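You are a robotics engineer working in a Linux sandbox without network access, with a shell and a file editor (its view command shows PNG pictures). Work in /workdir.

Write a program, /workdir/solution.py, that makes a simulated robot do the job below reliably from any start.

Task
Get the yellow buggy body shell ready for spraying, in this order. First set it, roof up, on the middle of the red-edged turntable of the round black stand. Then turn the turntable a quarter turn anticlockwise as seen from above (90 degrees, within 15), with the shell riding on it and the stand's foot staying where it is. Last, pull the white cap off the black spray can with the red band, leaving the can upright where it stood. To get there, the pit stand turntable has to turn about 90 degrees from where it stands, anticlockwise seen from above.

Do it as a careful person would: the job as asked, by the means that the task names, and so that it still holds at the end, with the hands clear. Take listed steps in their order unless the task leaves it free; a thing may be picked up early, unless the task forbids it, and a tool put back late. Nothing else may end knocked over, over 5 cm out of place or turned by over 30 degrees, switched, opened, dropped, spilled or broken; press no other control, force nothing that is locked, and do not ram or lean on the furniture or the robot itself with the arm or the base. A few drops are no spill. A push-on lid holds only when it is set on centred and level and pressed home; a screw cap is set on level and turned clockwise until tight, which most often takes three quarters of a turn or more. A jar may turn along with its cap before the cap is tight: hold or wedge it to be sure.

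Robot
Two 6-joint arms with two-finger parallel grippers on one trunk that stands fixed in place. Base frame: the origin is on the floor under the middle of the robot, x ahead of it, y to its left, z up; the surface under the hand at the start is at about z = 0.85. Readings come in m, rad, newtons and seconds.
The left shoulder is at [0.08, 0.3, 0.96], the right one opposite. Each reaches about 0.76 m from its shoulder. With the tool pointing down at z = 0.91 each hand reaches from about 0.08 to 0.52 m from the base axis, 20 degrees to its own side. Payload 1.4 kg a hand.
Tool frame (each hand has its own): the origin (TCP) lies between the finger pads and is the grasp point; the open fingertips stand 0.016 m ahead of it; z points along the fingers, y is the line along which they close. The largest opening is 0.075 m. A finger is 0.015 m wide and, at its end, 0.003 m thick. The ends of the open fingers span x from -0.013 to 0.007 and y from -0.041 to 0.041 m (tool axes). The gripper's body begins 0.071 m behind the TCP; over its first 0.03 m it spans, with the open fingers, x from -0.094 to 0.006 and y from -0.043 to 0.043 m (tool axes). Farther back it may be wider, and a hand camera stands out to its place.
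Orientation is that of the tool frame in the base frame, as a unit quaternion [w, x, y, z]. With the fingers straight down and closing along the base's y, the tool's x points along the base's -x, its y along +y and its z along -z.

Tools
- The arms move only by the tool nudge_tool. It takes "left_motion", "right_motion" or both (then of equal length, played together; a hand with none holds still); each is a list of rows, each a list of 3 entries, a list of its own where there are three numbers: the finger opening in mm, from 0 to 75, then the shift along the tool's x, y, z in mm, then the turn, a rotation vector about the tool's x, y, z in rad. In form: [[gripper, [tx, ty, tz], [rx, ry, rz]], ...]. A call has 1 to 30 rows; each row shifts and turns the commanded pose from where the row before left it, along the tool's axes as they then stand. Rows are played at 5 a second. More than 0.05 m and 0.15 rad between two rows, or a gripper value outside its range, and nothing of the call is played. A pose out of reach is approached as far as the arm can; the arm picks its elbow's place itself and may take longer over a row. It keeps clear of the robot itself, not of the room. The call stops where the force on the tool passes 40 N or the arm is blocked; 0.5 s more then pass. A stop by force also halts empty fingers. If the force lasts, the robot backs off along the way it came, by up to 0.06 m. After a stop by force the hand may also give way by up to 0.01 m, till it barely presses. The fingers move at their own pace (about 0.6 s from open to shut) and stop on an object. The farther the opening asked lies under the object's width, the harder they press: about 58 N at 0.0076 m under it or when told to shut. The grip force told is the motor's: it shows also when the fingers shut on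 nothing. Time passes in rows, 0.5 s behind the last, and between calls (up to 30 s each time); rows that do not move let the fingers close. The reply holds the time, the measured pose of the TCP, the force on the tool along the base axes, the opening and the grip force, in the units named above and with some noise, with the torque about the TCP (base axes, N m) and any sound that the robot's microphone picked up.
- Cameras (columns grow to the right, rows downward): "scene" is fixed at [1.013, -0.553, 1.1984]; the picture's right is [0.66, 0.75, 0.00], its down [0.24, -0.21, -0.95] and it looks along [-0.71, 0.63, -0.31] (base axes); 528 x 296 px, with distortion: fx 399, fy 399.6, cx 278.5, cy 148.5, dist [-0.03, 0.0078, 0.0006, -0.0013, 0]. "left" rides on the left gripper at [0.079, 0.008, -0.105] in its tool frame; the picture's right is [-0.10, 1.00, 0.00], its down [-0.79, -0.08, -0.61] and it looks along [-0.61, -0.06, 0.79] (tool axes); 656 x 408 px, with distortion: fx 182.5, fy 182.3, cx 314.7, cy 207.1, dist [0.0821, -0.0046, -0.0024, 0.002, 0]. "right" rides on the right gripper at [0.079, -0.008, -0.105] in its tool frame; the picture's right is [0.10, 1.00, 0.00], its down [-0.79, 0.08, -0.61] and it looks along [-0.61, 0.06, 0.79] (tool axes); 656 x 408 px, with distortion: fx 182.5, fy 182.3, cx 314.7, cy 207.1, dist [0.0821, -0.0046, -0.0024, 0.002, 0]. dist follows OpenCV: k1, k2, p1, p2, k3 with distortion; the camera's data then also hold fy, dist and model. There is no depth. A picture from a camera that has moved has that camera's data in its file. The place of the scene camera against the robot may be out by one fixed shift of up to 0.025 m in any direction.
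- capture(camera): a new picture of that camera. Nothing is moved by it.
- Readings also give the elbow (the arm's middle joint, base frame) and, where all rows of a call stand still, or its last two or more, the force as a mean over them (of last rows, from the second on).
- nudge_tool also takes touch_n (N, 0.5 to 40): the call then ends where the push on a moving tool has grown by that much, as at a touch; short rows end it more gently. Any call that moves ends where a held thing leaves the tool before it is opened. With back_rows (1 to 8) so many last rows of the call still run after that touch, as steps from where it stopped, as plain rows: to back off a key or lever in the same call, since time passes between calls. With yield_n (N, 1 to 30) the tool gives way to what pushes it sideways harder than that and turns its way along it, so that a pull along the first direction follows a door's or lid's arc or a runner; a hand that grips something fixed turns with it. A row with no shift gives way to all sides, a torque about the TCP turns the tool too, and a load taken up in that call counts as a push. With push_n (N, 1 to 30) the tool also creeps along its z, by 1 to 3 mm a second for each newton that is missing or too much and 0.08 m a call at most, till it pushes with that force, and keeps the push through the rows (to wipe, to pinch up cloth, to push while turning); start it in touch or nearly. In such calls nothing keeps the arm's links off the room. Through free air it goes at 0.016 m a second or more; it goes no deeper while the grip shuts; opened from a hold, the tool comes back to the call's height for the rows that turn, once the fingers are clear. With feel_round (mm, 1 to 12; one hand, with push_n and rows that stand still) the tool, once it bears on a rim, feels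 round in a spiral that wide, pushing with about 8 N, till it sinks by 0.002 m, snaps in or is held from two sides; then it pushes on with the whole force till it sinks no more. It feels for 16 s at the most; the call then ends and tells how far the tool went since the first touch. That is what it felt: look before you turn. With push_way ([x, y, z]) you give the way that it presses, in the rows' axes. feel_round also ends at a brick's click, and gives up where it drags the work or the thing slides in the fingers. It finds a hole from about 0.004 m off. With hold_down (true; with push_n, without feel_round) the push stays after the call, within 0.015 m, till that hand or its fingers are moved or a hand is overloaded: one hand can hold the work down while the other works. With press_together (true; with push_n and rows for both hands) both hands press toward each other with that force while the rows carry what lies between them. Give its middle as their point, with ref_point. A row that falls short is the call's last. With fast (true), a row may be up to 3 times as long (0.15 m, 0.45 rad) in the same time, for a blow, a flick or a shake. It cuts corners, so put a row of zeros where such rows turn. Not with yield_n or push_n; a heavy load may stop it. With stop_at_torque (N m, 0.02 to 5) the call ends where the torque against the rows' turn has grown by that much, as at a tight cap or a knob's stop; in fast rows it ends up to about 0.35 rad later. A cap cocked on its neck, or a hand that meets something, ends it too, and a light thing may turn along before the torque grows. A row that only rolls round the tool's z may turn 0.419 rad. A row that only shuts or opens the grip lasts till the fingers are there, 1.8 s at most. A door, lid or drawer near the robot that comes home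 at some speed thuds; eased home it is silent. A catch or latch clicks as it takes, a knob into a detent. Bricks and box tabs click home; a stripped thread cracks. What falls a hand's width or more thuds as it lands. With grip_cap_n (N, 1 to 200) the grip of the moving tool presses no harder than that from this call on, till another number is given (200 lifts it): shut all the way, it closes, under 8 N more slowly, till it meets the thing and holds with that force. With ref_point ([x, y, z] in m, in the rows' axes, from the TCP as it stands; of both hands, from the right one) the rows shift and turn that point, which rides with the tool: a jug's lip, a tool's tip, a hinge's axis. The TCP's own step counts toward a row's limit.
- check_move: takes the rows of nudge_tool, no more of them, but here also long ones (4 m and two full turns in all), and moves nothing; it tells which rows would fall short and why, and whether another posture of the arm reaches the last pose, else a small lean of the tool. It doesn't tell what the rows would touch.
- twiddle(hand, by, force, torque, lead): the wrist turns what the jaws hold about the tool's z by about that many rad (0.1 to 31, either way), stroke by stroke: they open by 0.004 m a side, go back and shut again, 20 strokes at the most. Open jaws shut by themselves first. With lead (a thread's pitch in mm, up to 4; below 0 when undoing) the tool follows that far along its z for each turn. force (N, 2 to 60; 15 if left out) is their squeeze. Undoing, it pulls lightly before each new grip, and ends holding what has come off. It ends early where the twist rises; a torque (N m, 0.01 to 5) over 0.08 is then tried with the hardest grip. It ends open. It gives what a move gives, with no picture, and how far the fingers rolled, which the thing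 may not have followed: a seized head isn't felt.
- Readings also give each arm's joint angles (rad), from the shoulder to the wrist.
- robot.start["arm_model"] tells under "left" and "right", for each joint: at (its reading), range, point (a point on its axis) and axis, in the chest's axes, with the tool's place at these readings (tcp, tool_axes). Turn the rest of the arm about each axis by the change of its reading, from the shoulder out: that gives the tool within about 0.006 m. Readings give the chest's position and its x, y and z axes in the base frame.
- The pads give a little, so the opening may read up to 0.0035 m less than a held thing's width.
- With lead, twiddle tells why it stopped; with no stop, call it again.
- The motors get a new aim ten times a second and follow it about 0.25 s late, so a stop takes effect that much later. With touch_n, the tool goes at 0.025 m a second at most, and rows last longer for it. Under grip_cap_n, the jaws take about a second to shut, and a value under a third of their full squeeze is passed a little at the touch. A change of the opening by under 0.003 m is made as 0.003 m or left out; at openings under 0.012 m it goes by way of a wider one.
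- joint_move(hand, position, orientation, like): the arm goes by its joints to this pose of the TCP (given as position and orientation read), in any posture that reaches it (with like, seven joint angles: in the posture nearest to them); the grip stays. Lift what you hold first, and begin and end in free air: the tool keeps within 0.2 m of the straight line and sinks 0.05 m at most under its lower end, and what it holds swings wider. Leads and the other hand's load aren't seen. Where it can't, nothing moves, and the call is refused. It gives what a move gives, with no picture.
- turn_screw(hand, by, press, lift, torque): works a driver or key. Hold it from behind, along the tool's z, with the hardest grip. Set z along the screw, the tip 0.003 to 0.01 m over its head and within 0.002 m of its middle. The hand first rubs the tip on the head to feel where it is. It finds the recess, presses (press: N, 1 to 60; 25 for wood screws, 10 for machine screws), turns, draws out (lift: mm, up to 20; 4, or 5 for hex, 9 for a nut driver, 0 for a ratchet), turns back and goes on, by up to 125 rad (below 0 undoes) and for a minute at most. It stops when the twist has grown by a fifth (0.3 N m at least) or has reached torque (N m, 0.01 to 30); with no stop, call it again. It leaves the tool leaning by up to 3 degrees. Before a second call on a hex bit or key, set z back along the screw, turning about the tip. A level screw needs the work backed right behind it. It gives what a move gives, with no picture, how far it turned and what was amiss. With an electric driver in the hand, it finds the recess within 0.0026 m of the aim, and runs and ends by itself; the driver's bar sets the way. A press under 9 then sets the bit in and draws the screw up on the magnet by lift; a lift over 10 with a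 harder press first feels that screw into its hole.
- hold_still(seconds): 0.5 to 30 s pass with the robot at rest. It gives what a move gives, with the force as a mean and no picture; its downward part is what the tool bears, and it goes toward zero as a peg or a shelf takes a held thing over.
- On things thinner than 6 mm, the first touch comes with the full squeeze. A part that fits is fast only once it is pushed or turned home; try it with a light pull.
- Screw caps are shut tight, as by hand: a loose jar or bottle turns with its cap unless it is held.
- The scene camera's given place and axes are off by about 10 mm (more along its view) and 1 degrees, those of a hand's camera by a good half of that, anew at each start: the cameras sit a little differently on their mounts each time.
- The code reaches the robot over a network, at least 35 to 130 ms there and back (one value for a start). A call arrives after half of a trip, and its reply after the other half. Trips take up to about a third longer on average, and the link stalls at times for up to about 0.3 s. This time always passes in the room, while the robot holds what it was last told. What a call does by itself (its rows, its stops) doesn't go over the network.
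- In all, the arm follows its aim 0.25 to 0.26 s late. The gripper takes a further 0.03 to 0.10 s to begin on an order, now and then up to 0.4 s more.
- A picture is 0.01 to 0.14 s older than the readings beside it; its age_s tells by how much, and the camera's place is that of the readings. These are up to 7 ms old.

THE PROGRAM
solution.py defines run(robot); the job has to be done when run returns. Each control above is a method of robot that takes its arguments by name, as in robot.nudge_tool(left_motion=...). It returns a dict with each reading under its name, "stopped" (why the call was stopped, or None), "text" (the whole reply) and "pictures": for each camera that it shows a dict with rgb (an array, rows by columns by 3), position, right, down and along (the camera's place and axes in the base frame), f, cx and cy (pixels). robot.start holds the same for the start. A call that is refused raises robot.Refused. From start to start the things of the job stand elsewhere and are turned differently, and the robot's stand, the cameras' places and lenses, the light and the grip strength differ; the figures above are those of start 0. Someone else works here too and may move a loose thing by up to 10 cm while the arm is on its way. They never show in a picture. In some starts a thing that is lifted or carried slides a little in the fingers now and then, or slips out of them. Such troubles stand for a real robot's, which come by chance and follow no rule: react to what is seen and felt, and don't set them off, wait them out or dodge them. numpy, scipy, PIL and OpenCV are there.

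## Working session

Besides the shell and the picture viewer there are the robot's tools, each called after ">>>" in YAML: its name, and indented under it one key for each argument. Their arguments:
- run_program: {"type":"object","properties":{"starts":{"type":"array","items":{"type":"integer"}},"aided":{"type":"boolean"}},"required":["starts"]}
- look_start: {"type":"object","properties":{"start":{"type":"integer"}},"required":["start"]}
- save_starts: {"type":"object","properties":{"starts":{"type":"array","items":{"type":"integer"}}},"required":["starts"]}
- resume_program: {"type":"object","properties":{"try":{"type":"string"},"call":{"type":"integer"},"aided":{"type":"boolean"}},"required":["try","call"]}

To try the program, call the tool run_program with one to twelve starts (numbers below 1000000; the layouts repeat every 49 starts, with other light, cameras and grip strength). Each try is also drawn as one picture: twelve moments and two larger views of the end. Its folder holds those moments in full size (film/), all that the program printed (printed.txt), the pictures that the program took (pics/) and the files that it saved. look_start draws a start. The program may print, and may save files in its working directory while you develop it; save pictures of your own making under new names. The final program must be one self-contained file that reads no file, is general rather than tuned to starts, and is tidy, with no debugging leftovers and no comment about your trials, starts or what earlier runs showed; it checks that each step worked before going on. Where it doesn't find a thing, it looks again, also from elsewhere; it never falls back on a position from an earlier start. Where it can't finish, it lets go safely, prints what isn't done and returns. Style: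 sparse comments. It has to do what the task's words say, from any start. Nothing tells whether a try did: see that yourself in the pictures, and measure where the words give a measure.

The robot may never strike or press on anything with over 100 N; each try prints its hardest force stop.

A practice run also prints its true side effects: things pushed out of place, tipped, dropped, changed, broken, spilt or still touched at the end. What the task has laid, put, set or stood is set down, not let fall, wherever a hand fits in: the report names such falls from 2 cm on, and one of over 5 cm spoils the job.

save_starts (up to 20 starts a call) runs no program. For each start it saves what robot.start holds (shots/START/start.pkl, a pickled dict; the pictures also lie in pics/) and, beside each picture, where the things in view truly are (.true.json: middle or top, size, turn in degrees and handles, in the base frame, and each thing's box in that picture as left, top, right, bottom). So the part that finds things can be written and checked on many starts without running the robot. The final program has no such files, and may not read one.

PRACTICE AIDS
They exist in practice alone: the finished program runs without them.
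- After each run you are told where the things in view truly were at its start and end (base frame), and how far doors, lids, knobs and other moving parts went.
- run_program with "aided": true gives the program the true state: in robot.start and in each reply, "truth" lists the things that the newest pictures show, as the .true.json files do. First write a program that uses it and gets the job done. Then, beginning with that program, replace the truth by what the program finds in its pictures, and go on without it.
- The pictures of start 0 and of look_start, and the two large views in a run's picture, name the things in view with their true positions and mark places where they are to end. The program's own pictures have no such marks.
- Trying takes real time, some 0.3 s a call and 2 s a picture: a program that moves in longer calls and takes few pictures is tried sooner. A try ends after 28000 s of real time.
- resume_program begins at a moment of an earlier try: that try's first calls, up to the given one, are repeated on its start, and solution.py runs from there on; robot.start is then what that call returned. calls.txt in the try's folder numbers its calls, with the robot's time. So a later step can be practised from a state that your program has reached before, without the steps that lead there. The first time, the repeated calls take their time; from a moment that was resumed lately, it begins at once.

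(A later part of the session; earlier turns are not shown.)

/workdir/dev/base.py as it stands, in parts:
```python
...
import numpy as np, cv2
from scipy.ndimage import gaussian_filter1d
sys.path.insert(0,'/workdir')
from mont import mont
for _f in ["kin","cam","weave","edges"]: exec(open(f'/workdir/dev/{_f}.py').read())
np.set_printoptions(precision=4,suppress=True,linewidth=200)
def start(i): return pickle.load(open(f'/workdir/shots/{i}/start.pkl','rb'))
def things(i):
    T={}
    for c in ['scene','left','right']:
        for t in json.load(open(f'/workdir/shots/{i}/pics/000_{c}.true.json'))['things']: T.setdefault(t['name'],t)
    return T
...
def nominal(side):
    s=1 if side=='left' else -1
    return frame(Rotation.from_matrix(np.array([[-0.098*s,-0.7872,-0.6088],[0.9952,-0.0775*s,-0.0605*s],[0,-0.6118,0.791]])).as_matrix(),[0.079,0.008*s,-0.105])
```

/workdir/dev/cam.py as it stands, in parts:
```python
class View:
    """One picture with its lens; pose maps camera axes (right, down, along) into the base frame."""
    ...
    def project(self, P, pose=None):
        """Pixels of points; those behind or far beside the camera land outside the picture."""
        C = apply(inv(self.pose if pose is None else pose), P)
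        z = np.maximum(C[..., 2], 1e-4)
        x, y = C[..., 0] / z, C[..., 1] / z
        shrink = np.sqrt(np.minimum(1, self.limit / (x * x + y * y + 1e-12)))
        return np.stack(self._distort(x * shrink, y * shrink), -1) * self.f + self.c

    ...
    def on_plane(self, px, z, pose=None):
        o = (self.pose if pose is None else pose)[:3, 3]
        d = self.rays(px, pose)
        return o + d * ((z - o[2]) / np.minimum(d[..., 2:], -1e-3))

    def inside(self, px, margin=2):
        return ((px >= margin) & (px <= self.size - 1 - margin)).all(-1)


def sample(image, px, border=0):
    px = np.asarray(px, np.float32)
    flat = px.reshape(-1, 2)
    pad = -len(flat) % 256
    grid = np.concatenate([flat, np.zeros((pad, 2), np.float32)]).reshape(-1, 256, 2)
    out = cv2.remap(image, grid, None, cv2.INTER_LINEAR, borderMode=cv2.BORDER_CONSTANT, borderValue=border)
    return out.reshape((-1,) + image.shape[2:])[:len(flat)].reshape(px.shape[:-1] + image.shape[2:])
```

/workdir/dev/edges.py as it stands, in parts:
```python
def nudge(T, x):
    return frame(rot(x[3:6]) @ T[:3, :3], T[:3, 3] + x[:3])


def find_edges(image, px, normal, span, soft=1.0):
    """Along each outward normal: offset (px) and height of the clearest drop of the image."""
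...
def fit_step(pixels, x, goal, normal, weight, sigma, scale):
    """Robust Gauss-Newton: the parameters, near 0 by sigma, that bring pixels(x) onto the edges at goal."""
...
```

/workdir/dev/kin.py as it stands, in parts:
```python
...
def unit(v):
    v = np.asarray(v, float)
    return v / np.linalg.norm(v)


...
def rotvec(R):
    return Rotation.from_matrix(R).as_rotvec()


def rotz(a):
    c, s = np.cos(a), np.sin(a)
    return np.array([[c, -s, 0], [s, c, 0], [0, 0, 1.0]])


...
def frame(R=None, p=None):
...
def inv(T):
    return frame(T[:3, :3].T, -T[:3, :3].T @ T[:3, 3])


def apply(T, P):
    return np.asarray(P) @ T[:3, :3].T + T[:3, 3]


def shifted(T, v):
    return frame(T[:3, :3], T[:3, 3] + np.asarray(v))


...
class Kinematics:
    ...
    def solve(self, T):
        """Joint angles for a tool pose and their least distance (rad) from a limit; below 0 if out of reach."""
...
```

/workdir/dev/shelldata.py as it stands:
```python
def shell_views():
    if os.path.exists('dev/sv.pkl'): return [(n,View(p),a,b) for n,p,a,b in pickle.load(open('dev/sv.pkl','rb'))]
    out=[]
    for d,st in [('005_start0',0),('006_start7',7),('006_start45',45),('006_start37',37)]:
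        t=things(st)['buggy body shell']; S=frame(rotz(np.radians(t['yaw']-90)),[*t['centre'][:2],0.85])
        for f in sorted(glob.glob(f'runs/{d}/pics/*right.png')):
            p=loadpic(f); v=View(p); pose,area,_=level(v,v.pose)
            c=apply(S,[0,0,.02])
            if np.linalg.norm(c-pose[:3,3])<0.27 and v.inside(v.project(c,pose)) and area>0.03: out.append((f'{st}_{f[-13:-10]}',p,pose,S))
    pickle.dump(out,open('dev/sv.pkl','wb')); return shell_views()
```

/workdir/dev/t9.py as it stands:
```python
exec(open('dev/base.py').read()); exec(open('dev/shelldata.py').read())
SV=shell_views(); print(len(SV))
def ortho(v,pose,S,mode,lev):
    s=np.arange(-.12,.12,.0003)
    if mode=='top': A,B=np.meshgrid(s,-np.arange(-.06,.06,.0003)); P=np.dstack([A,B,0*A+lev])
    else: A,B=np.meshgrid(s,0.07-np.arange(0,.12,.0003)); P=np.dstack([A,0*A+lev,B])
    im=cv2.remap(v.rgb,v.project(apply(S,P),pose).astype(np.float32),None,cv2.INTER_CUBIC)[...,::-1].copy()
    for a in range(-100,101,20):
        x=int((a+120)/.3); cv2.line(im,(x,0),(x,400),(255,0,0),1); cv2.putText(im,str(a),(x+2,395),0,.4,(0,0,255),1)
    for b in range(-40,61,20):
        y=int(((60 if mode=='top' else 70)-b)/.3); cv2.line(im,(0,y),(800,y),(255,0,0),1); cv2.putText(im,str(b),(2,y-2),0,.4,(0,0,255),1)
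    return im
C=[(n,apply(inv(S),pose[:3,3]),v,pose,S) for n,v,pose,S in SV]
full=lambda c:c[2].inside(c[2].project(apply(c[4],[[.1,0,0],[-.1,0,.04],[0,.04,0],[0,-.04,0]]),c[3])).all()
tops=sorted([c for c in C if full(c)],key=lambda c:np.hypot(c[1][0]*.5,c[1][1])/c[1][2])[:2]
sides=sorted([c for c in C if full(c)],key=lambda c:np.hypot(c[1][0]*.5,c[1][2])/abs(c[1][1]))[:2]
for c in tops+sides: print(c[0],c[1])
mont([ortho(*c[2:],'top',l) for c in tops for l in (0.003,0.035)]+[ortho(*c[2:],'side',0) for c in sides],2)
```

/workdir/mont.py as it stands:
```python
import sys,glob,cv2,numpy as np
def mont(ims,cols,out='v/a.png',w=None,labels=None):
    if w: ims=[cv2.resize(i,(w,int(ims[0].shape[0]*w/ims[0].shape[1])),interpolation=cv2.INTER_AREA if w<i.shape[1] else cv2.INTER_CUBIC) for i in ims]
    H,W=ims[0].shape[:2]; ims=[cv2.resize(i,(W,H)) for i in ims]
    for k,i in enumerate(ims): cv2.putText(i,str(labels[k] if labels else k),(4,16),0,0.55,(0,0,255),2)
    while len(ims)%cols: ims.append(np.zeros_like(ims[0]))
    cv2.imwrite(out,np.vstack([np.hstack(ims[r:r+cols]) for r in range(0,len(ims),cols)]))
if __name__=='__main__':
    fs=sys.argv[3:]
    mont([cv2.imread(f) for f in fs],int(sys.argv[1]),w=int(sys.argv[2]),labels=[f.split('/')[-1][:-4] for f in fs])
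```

View /workdir/v/a.png

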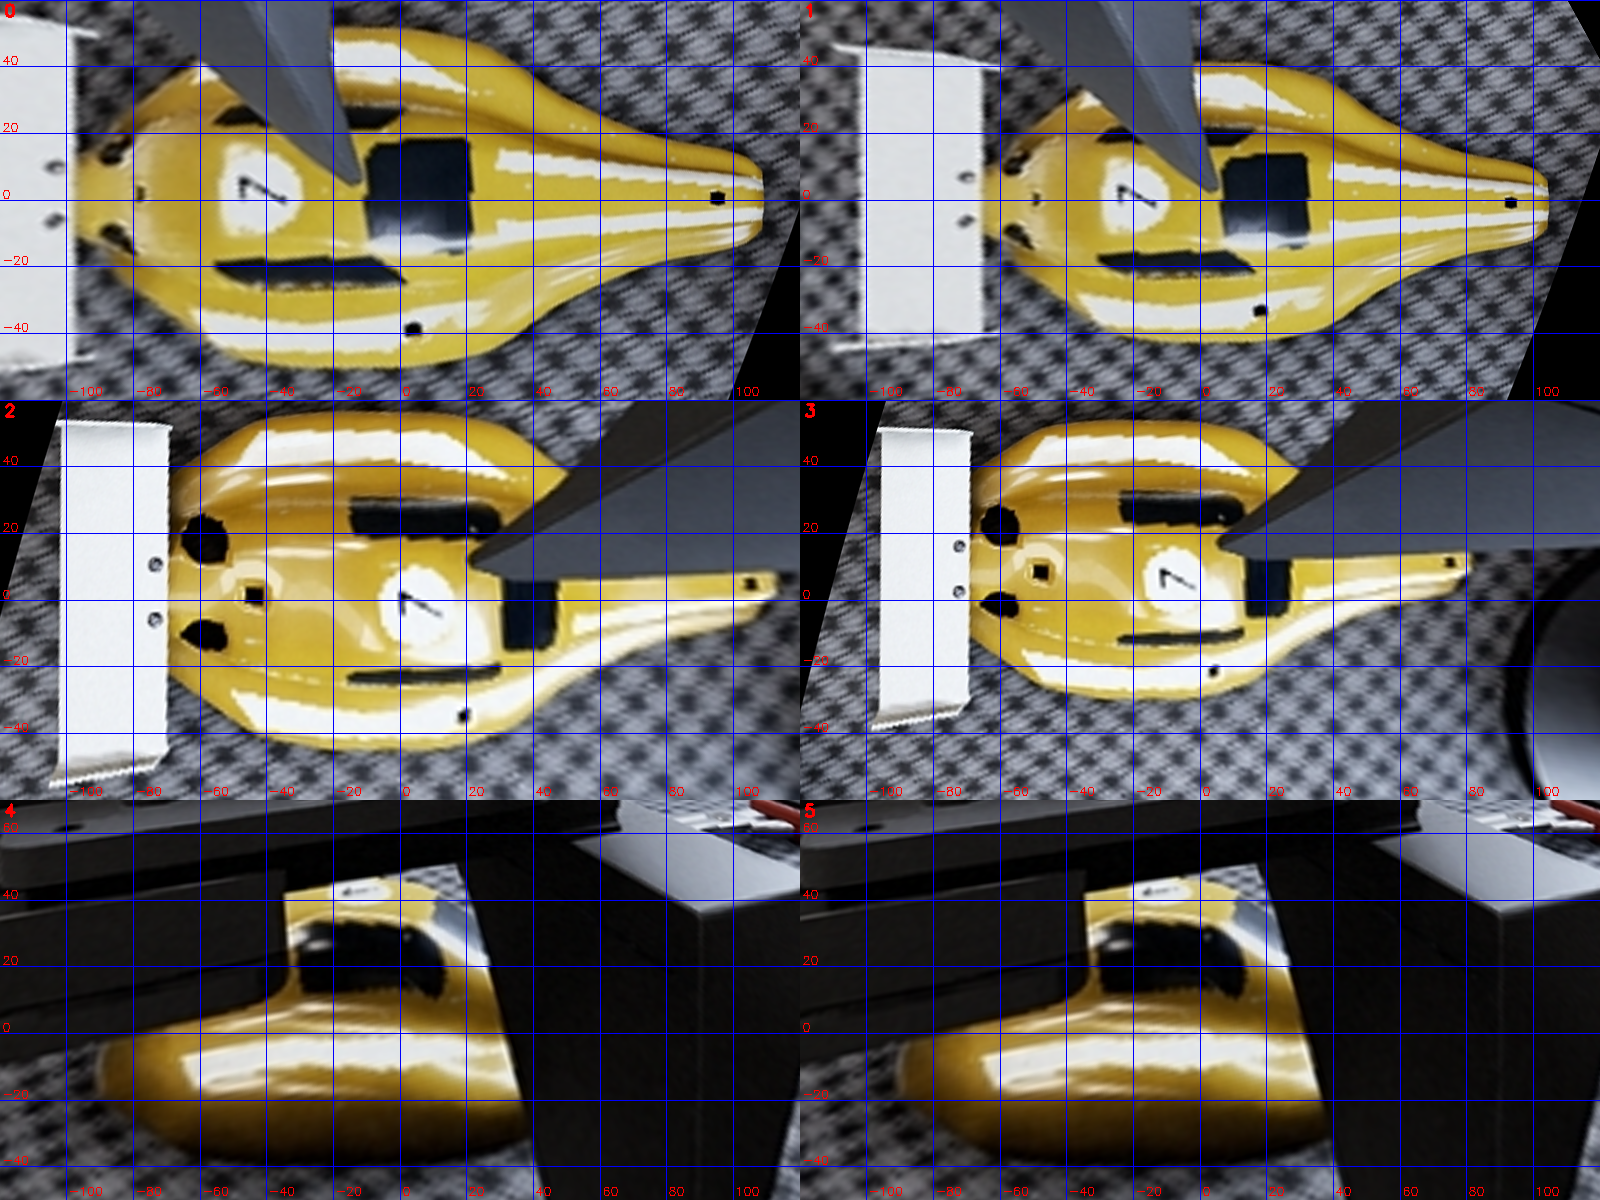

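```bash
cd /workdir; cat > dev/hand.py <<'E'
FINGER = np.array([[6.5, 1.7, 16.0], [5.1, 7.7, -11.0], [6.1, 22.9, -50.6], [7.6, 22.2, -57.2],
                   [0.5, 1.0, 17.3], [-7.3, 0.0, 12.6], [-38.9, 1.6, -23.0]]) / 1000
FINGER_EDGES = [(0, 1, 5, 1), (1, 2, 14, 1), (2, 3, 3, 1), (4, 5, 3, -1), (5, 6, 12, -1)]
FINGER_ROOT = np.array([[8, 0, -70], [8, 25, -70], [-70, 0, -62], [-70, 25, -66]]) / 1000


def box(x, y, z):
    return np.array([[a, b, c] for a in x for b in y for c in z], float)


def hand_parts(opening):
    """Convex pieces of a gripper, in its tool frame."""
    finger = np.vstack([FINGER, FINGER_ROOT]) + [0, opening / 2, 0]
    rail = box((-0.094, 0.008), (-0.055, 0.055), (-0.059, -0.1))
    motor = box((-0.08, -0.008), (-0.036, 0.036), (-0.1, -0.17))
    return [finger, finger * [1, -1, 1], rail, motor]


def paint(view, parts, pose, mask=None, zoom=1):
    if mask is None:
        mask = np.zeros(view.size[::-1] * zoom, np.uint8)
    for P in parts:
        px = (view.project(P, pose) + 0.5) * zoom - 0.5
        cv2.fillConvexPoly(mask, cv2.convexHull(np.round(px * 8).astype(np.int32)), 1, shift=3)
    return mask


def finger_outline(view, opening, mount):
    P, D = [], []
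    for s in (1, -1):
        for a, b, n, way in FINGER_EDGES:
            d = FINGER[b] - FINGER[a]
            P.append((FINGER[a] + d * (np.arange(n)[:, None] + 0.5) / n + [0, opening / 2, 0]) * [1, s, 1])
            D.append(np.tile(d * [s, 1, s] * way, (n, 1)))
    P, D = np.vstack(P), np.vstack(D)
    px = view.project(P, mount)
    along = view.project(P + 0.01 * D, mount) - px
    return P, px, along[:, ::-1] * [1, -1] / np.linalg.norm(along, axis=1, keepdims=True)


def fit_mount(shots, mount):
    """Where the camera really sits on the hand, from the outline of the open fingers in its pictures."""
    dark = [-np.log(cv2.GaussianBlur(v.rgb.astype(np.float32).mean(2), (0, 0), 0.5) + 12) for v, _ in shots]
    g = np.arange(-0.02, 0.0201, 0.002)
    shifts = np.stack(np.meshgrid(g, g, g), -1).reshape(-1, 3)
    score = 0
    for (view, opening), image in zip(shots, dark):
        P, _, n = finger_outline(view, opening, mount)
        px = view.project(P - shifts[:, None], mount)
        score += np.clip(sample(image, px - 2.5 * n) - sample(image, px + 2.5 * n), -0.3, 0.6).mean(1)
    x = np.r_[shifts[score.argmax()], 0, 0, 0]
    for span in (5, 4, 3, 3):
        found = []
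        for (view, opening), image in zip(shots, dark):
            P, px, n = finger_outline(view, opening, nudge(mount, x))
            d, height = find_edges(image, px, n, span)
            found.append((P, px + n * d[:, None], n, np.clip(height / 0.5, 0, 1)))
        P, goal, n, w = (np.concatenate(a) for a in zip(*found))
        x, r = fit_step(lambda x: view.project(P, nudge(mount, x)), x, goal, n, w, [0.006] * 3 + [0.006] * 3, 1.0)
    return nudge(mount, x), np.mean((abs(r) < 1) & (w > 0.3))
E
cat > dev/shell0.py <<'E'
def colours(rgb):
    """How yellow and how red each pixel is, with the picture's colour cast taken out."""
    im = cv2.GaussianBlur(rgb.astype(np.float32), (0, 0), 0.5)
    light = im.mean(2)
    plain = (light > 40) & (light < 220) & (np.ptp(im, axis=2) < 0.3 * light)
    if plain.sum() > 2000:
        im = im / np.median(im[plain] / light[plain, None], axis=0).astype(np.float32)
    r, g, b = im[..., 0], im[..., 1], im[..., 2]
    hue = (g - b) / np.maximum(r - b, 1)
    strength = (r - b) / (r + 15)
    yellow = np.clip(strength / 0.6, 0, 1) * np.clip((hue - 0.3) / 0.15, 0, 1) * np.clip((1.3 - hue) / 0.2, 0, 1)
    red = np.clip((r - np.maximum(g, b)) / (r + 15) / 0.5, 0, 1) * np.clip((0.42 - hue) / 0.15, 0, 1)
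    return yellow.astype(np.float32), red.astype(np.float32)

ST=np.array([103,98,80,60,45,32,15,0,-20,-40,-55,-68,-76])/1000
TAB0=np.array([[9,13,17,23,31,41,46,47,47,45,38,29,25],[8,11,13,15,17,19,21,22,22,22,21,19,18],[6,8,11,14,17,20,22,23,23,23,21,18,16],[11,15,19,23,26,30,39,44,44,40,34,29,27]]).T/1000
WIN0=np.array([[-30,18,37],[3,17,36],[14,22,24],[-30,23,25],[7,11,41],[32,13,29]])/1000
WING=box((-.1035,-.073),(-.049,.049),(.027,.043))
def loft(TAB,e=(0.75,0.6),sub=4,n=25):
    u=np.interp(np.arange((len(ST)-1)*sub+1)/sub,np.arange(len(ST)),np.arange(len(ST)))
    T=np.column_stack([np.interp(u,np.arange(len(ST)),c) for c in np.column_stack([ST,TAB]).T])
    a=np.linspace(0,np.pi,n); out=[]
    for k in (0,1):
        cy=np.sign(np.cos(a))*abs(np.cos(a))**e[k]; cz=abs(np.sin(a))**e[k]
        out.append(np.stack([T[:,:1]+0*a,T[:,1+2*k,None]*cy,T[:,2+2*k,None]*cz],-1))
    return np.array(out)
E
cat > dev/shell_ba.py <<'E'
exec(open('dev/base.py').read())
for f in ['shelldata','hand','shell0']: exec(open(f'dev/{f}.py').read())
from scipy.spatial import cKDTree
D=[]; mounts={}
for n,v,pose,S in shell_views():
    st=int(n.split('_')[0])
    if st not in mounts: mounts[st]=fit_mount([(View(start(st)['pictures']['right']),.075)],nominal('right'))[0]
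    if n.split('_')[1] in('007','009','011','000','004') : continue
    hid=cv2.dilate(paint(v,hand_parts(.075),mounts[st]),np.ones((7,7)))
    D.append(dict(n=n,v=v,pose=pose,S=S,hid=hid,Y=colours(v.rgb)[0],sig=[.006,.006,.0015,.006,.006,.008],x=np.zeros(6)))
for i in range(49):
    t=things(i)['buggy body shell']; S=frame(rotz(np.radians(t['yaw']-90)),[*t['centre'][:2],0.85]); v=View(start(i)['pictures']['scene'])
    if np.linalg.norm(S[:3,3]-v.pose[:3,3])<0.75:
        d=dict(n=f's{i}',v=v,pose=v.pose,S=S,hid=np.zeros(v.size[::-1],np.uint8),Y=colours(v.rgb)[0],sig=[.02,.02,.02,.015,.015,.015],x=np.zeros(6))
        D.append(d)
print(len(D))
def unpack(p): return p[:52].reshape(13,4),p[52:54],p[54:].reshape(-1,3)
def winpts(W):
    m=np.array([1,-1,1]); quads=[W[[0,1,2,3]],(W[[0,1,2,3]]*m)[::-1],np.array([W[4],W[4]*m,W[5]*m,W[5]])]
    P=[];I=[];N=[]
    for q in quads:
        c=q.mean(0); nn=unit(np.cross(q[2]-q[0],q[3]-q[1])); nn*=np.sign(nn[2])
        for k in range(4):
            for u in (.25,.5,.75): p=q[k]+(q[(k+1)%4]-q[k])*u; P.append(p); I.append(q[(k+1)%4]-q[k]); N.append(np.r_[nn,c])
    return np.array(P),np.array(I),np.array(N)
def allpts(p):
    T,e,W=unpack(p); return np.vstack([loft(T,e).reshape(-1,3),winpts(W)[0]])
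def observe(d,p,span):
    v=d['v']; T,e,W=unpack(p); L=loft(T,e); C=inv(d['S'])@nudge(d['pose'],d['x'])
    mask=paint(v,[L[k,i:i+5:4].reshape(-1,3) for k in (0,1) for i in range(0,48,4)],C,zoom=2)
    cs=np.concatenate([c[::8,0] for c in cv2.findContours(mask,cv2.RETR_EXTERNAL,cv2.CHAIN_APPROX_NONE)[0]])
    b=cv2.GaussianBlur(mask.astype(np.float32),(0,0),3); gy,gx=np.gradient(b)
    n=-np.column_stack([gx[cs[:,1],cs[:,0]],gy[cs[:,1],cs[:,0]]]); n/=np.linalg.norm(n,axis=1,keepdims=True)+1e-9
    px=v.project(L.reshape(-1,3),C); _,k=cKDTree(px).query((cs+.5)/2-.5,5)
    k=k[np.arange(len(k)),(px[k]*n[:,None]).sum(-1).argmax(1)]
    wing=cv2.dilate(paint(v,[WING],C),np.ones((5,5)))
    ok=v.inside(px[k],5)&(sample(d['hid']|wing,px[k])==0)&(L.reshape(-1,3)[k,0]>-.07)
    k,n=k[ok],n[ok]; q=px[k]
    P,I,N=winpts(W); wp=v.project(P,C); t=v.project(P+.01*I,C)-wp; wn=t[:,::-1]*[1,-1]/np.linalg.norm(t,axis=1,keepdims=True)
    wn*=np.sign(((v.project(N[:,3:],C)-wp)*wn).sum(1))[:,None]
    dv=C[:3,3]-P; ok=((dv*N[:,:3]).sum(1)/np.linalg.norm(dv,axis=1)>.45)&v.inside(wp,5)&(sample(d['hid'],wp)==0)
    k=np.r_[k,L.size//3+np.flatnonzero(ok)]; n=np.vstack([n,wn[ok]]); q=np.vstack([q,wp[ok]])
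    if len(k)<5: return k[:0],q[:0],n[:0],np.zeros(0)
    off,h=find_edges(d['Y'],q,n,span)
    return k,q+n*off[:,None],n,np.clip(h/.5,0,1)**2
p0=np.r_[TAB0.ravel(),.75,.6,WIN0.ravel()]; p=p0.copy()
proj=lambda d,P,x:d['v'].project(P,inv(d['S'])@nudge(d['pose'],x))
for d in D:
    if d['n'][0]=='s':
        v=d['v']; m=paint(v,[loft(TAB0)[k,i:i+5:4].reshape(-1,3) for k in (0,1) for i in range(0,48,4)],inv(d['S'])@d['pose'])
        ys,xs=np.nonzero(m); best=max((sample(d['Y'],np.column_stack([xs[::9]+a,ys[::9]+b])).mean(),a,b) for a in range(-40,41,2) for b in range(-40,41,2))
        dist=np.linalg.norm(d['S'][:3,3]-v.pose[:3,3]); d['x'][:3]=-(v.pose[:3,0]*best[1]+v.pose[:3,1]*best[2])*dist/v.f[0]
    for span in (12,8,5,4):
        k,goal,n,w=observe(d,p,span); P=allpts(p)[k]
        if len(k): d['x'],r=fit_step(lambda x:proj(d,P,x),d['x'],goal,n,w,d['sig'],span/3)
for it in range(6):
    P0=allpts(p); dP=np.array([(allpts(p+1e-5*e)-P0) for e in np.eye(len(p))])
    N=len(p)+6*len(D); H=np.zeros((N,N)); b=np.zeros(N); rr=[]
    for j,d in enumerate(D):
        k,goal,n,w=observe(d,p,6 if it<3 else 4)
        if not len(k): continue
        f=lambda P,x:((proj(d,P,x)-goal)*n).sum(-1)
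        r=f(P0[k],d['x']); J=np.column_stack([((f(P0[k]+dP[:,k],d['x'])-r)/1e-5).T]+[(f(P0[k],d['x']+1e-5*e)-r)/1e-5 for e in np.eye(6)])
        w=w/(1+(r/(2.5 if it<3 else 1.3))**2)**2/2; rr.append(np.abs(r[w>.02])); d['r']=np.median(np.abs(r))
        ix=np.r_[np.arange(len(p)),len(p)+6*j+np.arange(6)]; H[np.ix_(ix,ix)]+=(J.T*w)@J; b[ix]+=(J.T*w)@r
    pr=1/np.r_[[.003]*52,.2,.2,[.005]*18,np.concatenate([d['sig'] for d in D])]**2
    cur=np.r_[p-p0,np.concatenate([d['x'] for d in D])]; Pm=np.diag(pr)
    Dm=np.zeros((48,N)); Dm[np.arange(48),np.arange(48)]=1; Dm[np.arange(48),np.arange(48)+4]=-1; Pm+=Dm.T@Dm/.0015**2
    st=-np.linalg.solve(H+Pm,b+Pm@cur); p=p+st[:len(p)]
    for j,d in enumerate(D): d['x']=d['x']+st[len(p)+6*j:][:6]
    print(it,np.median(np.concatenate(rr)))
T,e,W=unpack(p); print(np.column_stack([ST,T]).T.round(4)*1000,e,W.round(4)*1000,sep='\n')
for s in ['0_','7_','45_','37_','s']:
    X=np.array([d['x'] for d in D if d['n'].startswith(s)]); print(s,(X.mean(0)*1000).round(1),(X.std(0)*1000).round(1))
pickle.dump(p,open('dev/shellp.pkl','wb'))
ims=[]
for d in [D[i] for i in (0,3,5,8,12,16,22,27,33,40,44,48)]:
    k,goal,n,w=observe(d,p,4); q=proj(d,allpts(p)[k],d['x']); c=(q.max(0)+q.min(0))/2; s=400/(np.ptp(q,axis=0).max()+30)
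    im=cv2.warpAffine(d['v'].rgb[...,::-1],np.array([[s,0,200-s*c[0]],[0,s,150-s*c[1]]]),(400,300),flags=cv2.INTER_CUBIC)
    for u in (q-c)*s+[200,150]: cv2.circle(im,tuple(int(round(a)) for a in u),1,(0,0,255),-1)
    ims.append(im)
mont(ims,4)
E
time python3 dev/shell_ba.py
```

```text
64
0 0.7500000871146919
1 0.7305231639710071
2 0.6241390308486121
3 0.49614242937262965
4 0.49169872944813786
5 0.4807499542339918
[[103.   98.   80.   60.   45.   32.   15.    0.  -20.  -40.  -55.  -68.  -76. ]
 [ 11.4  14.2  17.5  23.6  31.   40.7  47.2  48.1  48.2  46.8  41.6  32.8  28.1]
 [  6.5   9.4  12.3  14.7  17.2  20.2  24.4  21.7  18.   16.8  16.9  16.6  16.1]
 [  5.3   7.5  10.8  13.   16.   19.4  21.8  22.5  22.9  23.2  22.   19.2  17. ]
 [  9.2  12.9  16.2  18.7  21.3  26.   36.1  44.   46.4  41.   34.1  28.9  26.9]]
[0.7176 0.5068]
[[-29.5  15.1  41.3]
 [  5.3  14.1  39. ]
 [ 10.4  20.7  27.7]
 [-25.9  24.   28.5]
 [  7.6  11.   39.2]
 [ 26.7  14.3  26. ]]
0_ [ 5.2 -4.5 -0.5 -0.5 -0.3  1.4] [2.5 1.4 1.4 2.2 1.5 4.4]
7_ [-2.7  6.4  0.9  0.3 -0.   2.5] [6.5 3.5 0.9 2.9 1.9 2.6]
45_ [ 6.7 -2.3  0.6 -0.1 -1.5 -1.7] [7.8 6.3 1.3 1.5 2.6 3.9]
37_ [-4.6 -0.9 -0.4 -1.   0.5 -1.3] [2.3 4.  1.5 3.2 2.8 4.4]
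s [  1.4   6.  -15.   -1.8  -1.8  -0.7] [ 9.7 10.9 11.2  3.9  4.1  4.6]
real	0m11.705s
user	0m15.219s
sys	0m0.372s
```

View /workdir/v/a.png

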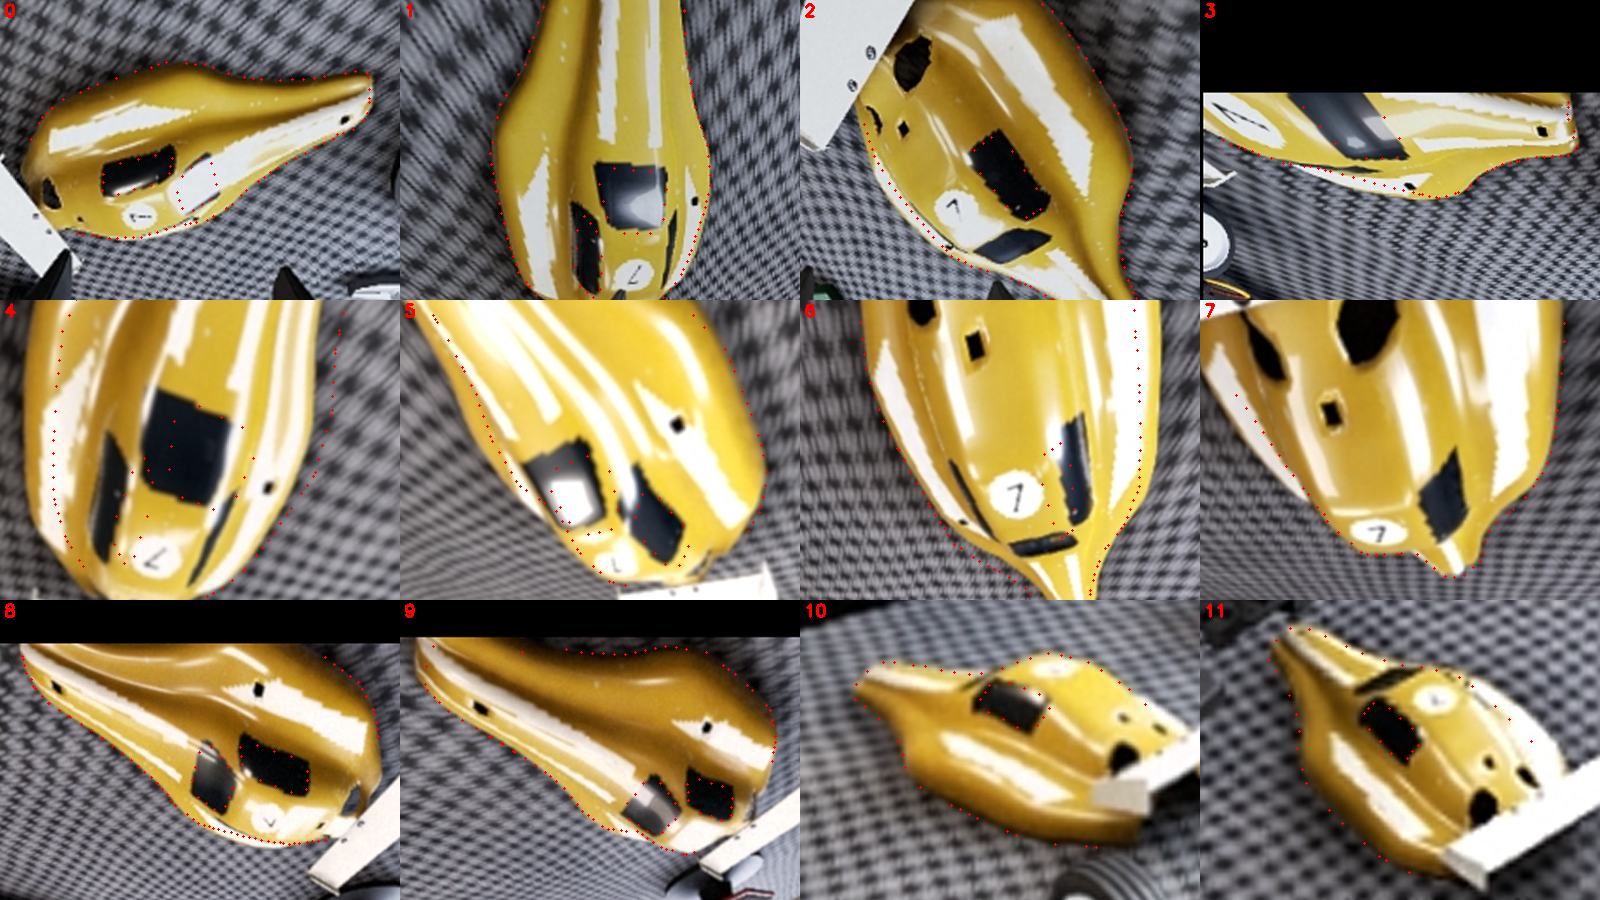

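```bash
cd /workdir; cat > dev/things.py <<'E'
def colours(rgb):
    """How yellow and how red each pixel is, with the picture's colour cast taken out."""
    im = cv2.GaussianBlur(rgb.astype(np.float32), (0, 0), 0.5)
    light = im.mean(2)
    plain = (light > 40) & (light < 220) & (np.ptp(im, axis=2) < 0.3 * light)
    if plain.sum() > 2000:
        im = im / np.median(im[plain] / light[plain, None], axis=0).astype(np.float32)
    r, g, b = im[..., 0], im[..., 1], im[..., 2]
    hue = (g - b) / np.maximum(r - b, 1)
    strength = (r - b) / (r + 15)
    yellow = np.clip(strength / 0.6, 0, 1) * np.clip((hue - 0.3) / 0.15, 0, 1) * np.clip((1.3 - hue) / 0.2, 0, 1)
    red = np.clip((r - np.maximum(g, b)) / (r + 15) / 0.5, 0, 1) * np.clip((0.42 - hue) / 0.15, 0, 1)
    return yellow.astype(np.float32), red.astype(np.float32)


class Sight:
    """A picture with the camera's best known pose, its colour maps and what the hand hides."""

    def __init__(self, view, pose, hidden=None):
        self.view, self.pose = view, pose
        self.yellow, self.red = colours(view.rgb)
        self.gray = np.log(view.rgb.astype(np.float32).mean(2) + 12)
        self.hidden = np.zeros(view.size[::-1], np.uint8) if hidden is None else hidden

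    def project(self, P):
        return self.view.project(P, self.pose)

    def shows(self, px, margin=3):
        return self.view.inside(px, margin) & (sample(self.hidden, px) == 0)

    def normals(self, P, outward):
        px = self.project(P)
        n = self.project(P + 0.001 * outward) - px
        return px, n / (np.linalg.norm(n, axis=-1, keepdims=True) + 1e-9)


# Shell, in mm: place along it (nose first), half width and height of the hull, the same of the spine and cabin.
SHELL = np.array([
    [103, 98, 80, 60, 45, 32, 15, 0, -20, -40, -55, -68, -76],
    [11.4, 14.2, 17.5, 23.6, 31.0, 40.7, 47.2, 48.1, 48.2, 46.8, 41.6, 32.8, 28.1],
    [6.5, 9.4, 12.3, 14.7, 17.2, 20.2, 24.4, 21.7, 18.0, 16.8, 16.9, 16.6, 16.1],
    [5.3, 7.5, 10.8, 13.0, 16.0, 19.4, 21.8, 22.5, 22.9, 23.2, 22.0, 19.2, 17.0],
    [9.2, 12.9, 16.2, 18.7, 21.3, 26.0, 36.1, 44.0, 46.4, 41.0, 34.1, 28.9, 26.9]]).T / 1000
SHELL_ROUND = (0.72, 0.51)
WINDOW_CORNERS = np.array([[-29.5, 15.1, 41.3], [5.3, 14.1, 39.0], [10.4, 20.7, 27.7], [-25.9, 24.0, 28.5],
                           [7.6, 11.0, 39.2], [26.7, 14.3, 26.0]]) / 1000
WING = box((-0.1035, -0.073), (-0.049, 0.049), (0.027, 0.043))


def shell_skin(table, rounding):
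    rows = np.arange(len(table))
    fine = np.column_stack([np.interp(np.arange(4 * rows[-1] + 1) / 4, rows, c) for c in table.T])
    a = np.linspace(0, np.pi, 25)
    return np.array([np.stack([fine[:, :1] + 0 * a, fine[:, 1 + 2 * k, None] * np.sign(np.cos(a)) * abs(np.cos(a)) ** e,
                               fine[:, 2 + 2 * k, None] * abs(np.sin(a)) ** e], -1) for k, e in enumerate(rounding)])


def shell_windows(corners):
    """Points on the windows' rims, each with the way into its window and the way that it faces."""
    mirror = corners * [1, -1, 1]
    rims = []
    for quad in (corners[:4], mirror[:4], np.array([corners[4], mirror[4], mirror[5], corners[5]])):
        facing = unit(np.cross(quad[2] - quad[0], quad[3] - quad[1]))
        for a, b in zip(quad, np.roll(quad, -1, 0)):
            rims += [[a + (b - a) * u, b - a, quad.mean(0), facing * np.sign(facing[2])] for u in (0.25, 0.5, 0.75)]
    return np.array(rims).transpose(1, 0, 2)


SKIN = shell_skin(SHELL, SHELL_ROUND)
WINDOWS = shell_windows(WINDOW_CORNERS)


def shell_parts(skin=SKIN, stride=4, thin=1):
    return [skin[k, i:i + stride + 1:4, ::thin].reshape(-1, 3) for k in (0, 1) for i in range(0, skin.shape[1] - 1, stride)]


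def shell_overlap(sight, S, seen):
    """Share of agreement between the yellow patch and the shell's outline at pose S."""
    C = inv(S) @ sight.pose
    body = paint(sight.view, COARSE_SHELL, C)[::2, ::2] > 0
    shown = body & (sight.hidden[::2, ::2] == 0) & (paint(sight.view, [WING], C)[::2, ::2] == 0)
    return (seen & shown).sum() / max((seen | shown).sum(), 1)


COARSE_SHELL = shell_parts(stride=12, thin=3)


def yellow_patches(sight):
    """Strongly yellow patches, largest first, with the stripes and windows in them filled."""
    strong = ((sight.yellow > 0.75) & (sight.hidden == 0)).astype(np.uint8)
    r, g, b = sight.view.rgb.astype(np.float32).transpose(2, 0, 1)
    strong = cv2.morphologyEx(strong & (g - b > 0.45 * (r - b)), cv2.MORPH_OPEN, np.ones((2, 2)))
    count, labels, stats, _ = cv2.connectedComponentsWithStats(cv2.dilate(strong, np.ones((7, 7))))
    for k in 1 + np.argsort(-stats[1:, cv2.CC_STAT_AREA])[:4]:
        size = max(3, int(0.16 * np.sqrt(stats[k, cv2.CC_STAT_AREA]))) | 1
        disc = cv2.getStructuringElement(cv2.MORPH_ELLIPSE, (size, size))
        patch = (cv2.dilate((labels == k).astype(np.uint8), disc) > 0) & (sight.yellow > 0.55) & (sight.hidden == 0)
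        patch = binary_fill_holes(cv2.morphologyEx(patch.astype(np.uint8), cv2.MORPH_CLOSE, disc))
        if patch.sum() > 120:
            yield patch & (sight.hidden == 0)


def shell_edges(sight, S, span, skin=SKIN, windows=WINDOWS):
    """Points of the shell's outline and windows at pose S (as indices), and where the picture has their edges."""
    view, C = sight.view, inv(S) @ sight.pose
    mask = paint(view, shell_parts(skin), C, zoom=2)
    rims = cv2.findContours(mask, cv2.RETR_EXTERNAL, cv2.CHAIN_APPROX_NONE)[0]
    rim = np.concatenate([c[::8, 0] for c in rims] + [np.zeros((1, 2), int)])
    soft = cv2.GaussianBlur(mask.astype(np.float32), (0, 0), 3)
    n = -np.column_stack([g[rim[:, 1], rim[:, 0]] for g in np.gradient(soft)[::-1]])
    n /= np.linalg.norm(n, axis=1, keepdims=True) + 1e-9
    P = skin.reshape(-1, 3)
    px = view.project(P, C)
    k = cKDTree(px).query((rim + 0.5) / 2 - 0.5, 5)[1]
    k = k[np.arange(len(k)), (px[k] * n[:, None]).sum(-1).argmax(1)]
    wing = cv2.dilate(paint(view, [WING], C), np.ones((5, 5)))
    ok = sight.shows(px[k], 5) & (sample(wing, px[k]) == 0) & (P[k, 0] > -0.07)
    W, along, middle, facing = windows
    wx = view.project(W, C)
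    wn = (view.project(W + 0.01 * along, C) - wx)[:, ::-1] * [1, -1]
    wn *= np.sign(((view.project(middle, C) - wx) * wn).sum(1))[:, None] / (np.linalg.norm(wn, axis=1, keepdims=True) + 1e-9)
    look = C[:3, 3] - W
    lit = ((look * facing).sum(1) > 0.45 * np.linalg.norm(look, axis=1)) & sight.shows(wx, 5) & (sample(wing, wx) == 0)
    k, px, n = np.r_[k[ok], len(P) + np.flatnonzero(lit)], np.vstack([px[k[ok]], wx[lit]]), np.vstack([n[ok], wn[lit]])
    if len(k) < 8:
        return None
    d, height = find_edges(sight.yellow, px, n, span)
    return k, px + n * d[:, None], n, np.clip(height / 0.5, 0, 1) ** 2


def fit_shell(sight, S, sigma, spans=(8, 5, 4, 3)):
    """Refines a pose of the shell; also gives the share of its edges that the picture bears out."""
    P, x = np.vstack([SKIN.reshape(-1, 3), WINDOWS[0]]), np.zeros(6)
    for span in spans:
        edges = shell_edges(sight, nudge(S, x), span)
        if edges is None:
            return S, 0.0
        k, goal, n, w = edges
        x, r = fit_step(lambda x: sight.project(apply(nudge(S, x), P[k])), x, goal, n, w / 2, sigma, 0.4 * span)
    return nudge(S, x), ((abs(r) < 2) & (w > 0.2)).sum() / max(len(r), 30)


def climb(score, x, steps, halvings):
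    x, steps = np.array(x, float), np.array(steps, float)
    best = score(x)
    for _ in range(halvings):
        for _ in range(8):
            start = best
            for move in np.vstack([np.diag(steps), -np.diag(steps)]):
                s = score(x + move)
                if s > best:
                    best, x = s, x + move
            if best == start:
                break
        steps /= 2
    return best, x


def lying(x, z):
    return frame(rotz(x[2]), [x[0], x[1], z])


def find_shell(sight, z=TABLE, near=None):
    """Pose of the shell lying roof up at height z (x toward its nose, origin under its middle), or None."""
    best = (0.6, None)
    for patch in yellow_patches(sight):
        spots = sight.view.on_plane(np.argwhere(patch)[::5, ::-1], z + 0.018, sight.pose)
        c = np.median(spots, axis=0)
        if not (0.15 < c[0] < 0.9 and abs(c[1]) < 0.7) or near is not None and np.hypot(*(c - near)[:2]) > 0.18:
            continue
        score = lambda x: shell_overlap(sight, lying(x, z), patch[::2, ::2])
        starts = [[c[0], c[1], a] for a in np.arange(12) * np.pi / 6]
        tried = sorted((climb(score, x, [0.012, 0.012, 0.26], 1) for x in starts), key=lambda t: -t[0])
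        for _, x in tried[:3]:
            best = max(best, climb(score, x, [0.006, 0.006, 0.1], 3), key=lambda t: t[0])
        if best[0] > 0.75:
            break
    if best[1] is None:
        return None
    S, share = fit_shell(sight, lying(best[1], z), [0.01, 0.01, 0.0015, 0.008, 0.008, 0.1])
    return (S, share, best[0]) if share > 0.4 else None
E
sed -i 's/^from scipy.ndimage import gaussian_filter1d/from scipy.ndimage import gaussian_filter1d, binary_fill_holes\nfrom scipy.spatial import cKDTree/; s/"weave","edges"\]/"weave","edges","hand","things"]/' dev/base.py
python3 - <<'E'
s=open('/workdir/dev/shell_ba.py').read()
a=s.index("for f in ['shelldata'"); b=s.index("p0=np.r_")
s=s[:a]+'''exec(open('dev/shelldata.py').read())
D=[]; mounts={}
for n,v,pose,S in shell_views():
    st=int(n.split('_')[0])
    if st not in mounts: mounts[st]=fit_mount([(View(start(st)['pictures']['right']),.075)],nominal('right'))[0]
    if n.split('_')[1] in('007','009','011','000','004') : continue
    hid=cv2.dilate(paint(v,hand_parts(.075),mounts[st]),np.ones((7,7)))
    D.append(dict(n=n,v=v,pose=pose,S=S,si=Sight(v,pose,hid),sig=[.012,.012,.0015,.006,.006,.008],x=np.zeros(6)))
for i in range(49):
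    t=things(i)['buggy body shell']; S=frame(rotz(np.radians(t['yaw']-90)),[*t['centre'][:2],0.85]); v=View(start(i)['pictures']['scene'])
    if np.linalg.norm(S[:3,3]-v.pose[:3,3])<0.75:
        D.append(dict(n=f's{i}',v=v,pose=shifted(v.pose,[0,0,0]),S=S,si=Sight(v,v.pose),sig=[.02,.02,.02,.015,.015,.015],x=np.zeros(6)))
keep=[]
for d in D:
    t=time.time(); f=find_shell(d['si'])
    if f is None: print(d['n'],'none'); continue
    e=f[0][:3,3]-d['S'][:3,3]; ya=np.degrees(rotvec(f[0][:3,:3]@d['S'][:3,:3].T))
    if d['n'][0]!='s' or abs(ya[2])>5: print(d['n'],(e*1000).round(1),ya.round(1),'%.2f %.2f t%.1f'%(f[1],f[2],time.time()-t))
    if abs(ya[2])<15: d['x'][:3]=-e; keep.append(d)
D=keep; ST=SHELL[:,0]; TAB0=SHELL[:,1:]; WIN0=WINDOW_CORNERS
def unpack(p): return p[:52].reshape(13,4),p[52:54],p[54:].reshape(-1,3)
def allpts(p):
    T,e,W=unpack(p); return np.vstack([shell_skin(np.column_stack([ST,T]),e).reshape(-1,3),shell_windows(W)[0]])
def observe(d,p,span):
    T,e,W=unpack(p); d['si'].pose=nudge(d['pose'],d['x'])
    o=shell_edges(d['si'],d['S'],span,shell_skin(np.column_stack([ST,T]),e),shell_windows(W))
    return o if o else (np.zeros(0,int),)*4
'''+s[b:]
s=s.replace("p0=np.r_[TAB0.ravel(),.75,.6,","p0=np.r_[TAB0.ravel(),SHELL_ROUND,")
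a=s.index("    if d['n'][0]=='s':\n        v="); b=s.index("    for span in (12,8,5,4)")
s=s[:a]+s[b:].replace("(12,8,5,4)","(6,5,4)")
open('/workdir/dev/shell_ba.py','w').write(s)
E
time python3 dev/shell_ba.py
```

```text
0_010 [-4.6  5.5  0.2] [ 0.1  0.  -0.4] 0.90 0.77 t0.4
0_012 [-4.7  5.9 -0.2] [-0.   0.  -0.1] 0.87 0.81 t0.4
0_015 none
0_020 [-1.6  2.4  0.5] [-0.2 -0.  -1.4] 0.81 0.96 t0.3
0_022 [-1.5  4.6  1.9] [0.  0.1 0.5] 0.79 0.89 t0.4
0_026 [-9.6  3.1 -0.5] [ 0.1 -0.1 -0.6] 0.82 0.87 t0.3
0_028 [-10.8   2.    0.2] [ 0.  -0.1 -1.8] 0.66 0.85 t0.3
0_031 [-4.8  3.8 -0.5] [ 0.  0. -0.] 0.94 0.85 t0.3
0_034 none
0_041 [-6.8  5.8 -0.4] [0.1 0.  0.2] 0.95 0.91 t0.3
7_018 [-10.5   1.4   0.6] [0.1 0.  1.9] 0.87 0.88 t0.3
7_023 [-8.  -7.   0.6] [ 0.1 -0.   4.1] 0.66 0.95 t0.3
7_027 [  5.7 -19.7  -0.4] [-0.   0.   4.9] 0.47 0.92 t0.3
7_032 [ 11.2 -18.6  -1.3] [-0.1  0.   4.3] 0.52 0.94 t0.3
7_037 [ 12.7 -10.8  -1.2] [-0.1 -0.2 -0.3] 0.88 0.94 t0.3
7_042 [16.6 -4.1 -0. ] [-0.2 -0.1  0.1] 0.85 0.93 t0.3
7_048 [-10.4  -1.4   1.1] [-0.1  0.   1.9] 0.95 0.90 t0.3
7_053 none
7_058 none
7_062 none
7_067 [ 7.5 -9.9 -1. ] [-0.1 -0.   2.1] 0.58 0.87 t0.3
45_018 [ 5.8  5.8 -0.1] [ 0.  -0.  -0.4] 0.85 0.97 t0.3
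45_023 [-22.5   3.9   0.8] [  -0.1   -0.1 -171.5] 0.48 0.90 t0.3
45_027 [-12.8   3.5   3.4] [ 0.  -0.1  0.1] 0.67 0.90 t0.3
45_032 [-19.3   0.5   1.2] [ 0.  -0.1  0.3] 0.68 0.90 t0.3
45_037 [-17.6  -3.4   0.4] [-0.  -0.1  0.2] 0.80 0.85 t0.3
45_042 [-0.3 15.1 -0.4] [ 0.1  0.  -0.2] 0.95 0.96 t0.3
45_047 [-7.2 10.7  0.3] [ 0.1  0.1 -0.3] 0.91 0.90 t0.3
45_051 [-16.8  -1.1  -1.1] [-0.   0.  -3.7] 0.54 0.84 t0.3
45_056 none
37_018 [ 0.3 25.2  1.1] [ -0.2   0.  176. ] 0.50 0.94 t0.3
37_023 [ 2.9 -1.2  0.2] [-0.4  0.1  0.5] 0.83 0.94 t0.2
37_027 [5.2 0.6 0.3] [-0.1 -0.1  0.3] 0.94 0.91 t0.3
37_032 [5.1 2.2 1.3] [-0.1 -0.2  0.6] 0.93 0.95 t0.3
37_037 [4.5 4.9 0.8] [-0.1 -0.1  1. ] 0.87 0.93 t0.3
37_042 [2.4 4.  1.6] [-0.1 -0.1  2.5] 0.71 0.91 t0.3
37_048 [ 0.7 10.7 -0.4] [  -0.    -0.  -176.5] 0.54 0.77 t0.3
37_053 [ 9.4 -3.5 -0.4] [ 0.1  0.1 -1. ] 0.92 0.90 t0.3
37_058 [ 9.3  1.4 -0.8] [ 0.   0.1 -0.6] 0.80 0.88 t0.3
37_062 [ 8.9  7.6 -1.4] [ 0.1  0.  -0.2] 0.84 0.83 t0.3
37_067 [ 5.1 10.   0.4] [-0.  -0.   0.3] 0.85 0.88 t0.4
s9 none
s14 none
s27 none
s32 [-20.9  20.2   0.1] [-0.   0.  -8.8] 0.53 0.63 t0.3
s39 none
0 0.494702099850393
1 0.4832798553980009
2 0.46967515455189823
3 0.4419616737184881
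4 0.42960953733345786
5 0.41988837250910027
[[103.   98.   80.   60.   45.   32.   15.    0.  -20.  -40.  -55.  -68.  -76. ]
 [ 11.6  14.6  17.8  23.9  31.3  40.8  47.9  49.2  49.4  48.2  44.1  35.1  29.9]
 [  5.2   7.6  10.4  12.6  14.6  17.3  22.6  19.8  15.   14.5  16.5  17.3  16.6]
 [  4.2   6.3   9.8  12.4  15.7  19.4  22.3  22.8  22.9  23.3  22.3  19.3  17.1]
 [  9.2  12.1  15.2  17.8  20.1  24.7  34.8  43.5  46.5  41.2  34.1  28.4  26.5]]
[0.6376 0.5285]
[[-30.5  16.2  41.4]
 [  5.3  14.7  38.3]
 [  9.5  21.7  27.6]
 [-26.8  24.3  27.8]
 [  6.8  10.6  38.1]
 [ 25.4  14.4  26. ]]
0_ [ 4.6 -4.7  0.1  0.5 -0.7 -0.4] [3.2 1.7 1.2 1.4 1.4 3.4]
7_ [-2.   7.2  0.2  2.8  0.8 -3.1] [10.5  5.8  1.4  1.9  1.9  2.2]
45_ [ 6.1 -3.8  0.4 -1.1 -1.4  0.5] [8.5 5.4 1.2 1.2 2.8 1.6]
37_ [-6.7 -2.7 -0.1  0.2  0.   0.8] [2.3 4.  0.6 2.1 2.  3.2]
s [  2.    6.1 -16.7  -2.1  -1.9  -0.6] [10.6 11.6 10.6  4.3  4.5  5.3]
real	0m29.657s
user	0m32.595s
sys	0m0.420s
```

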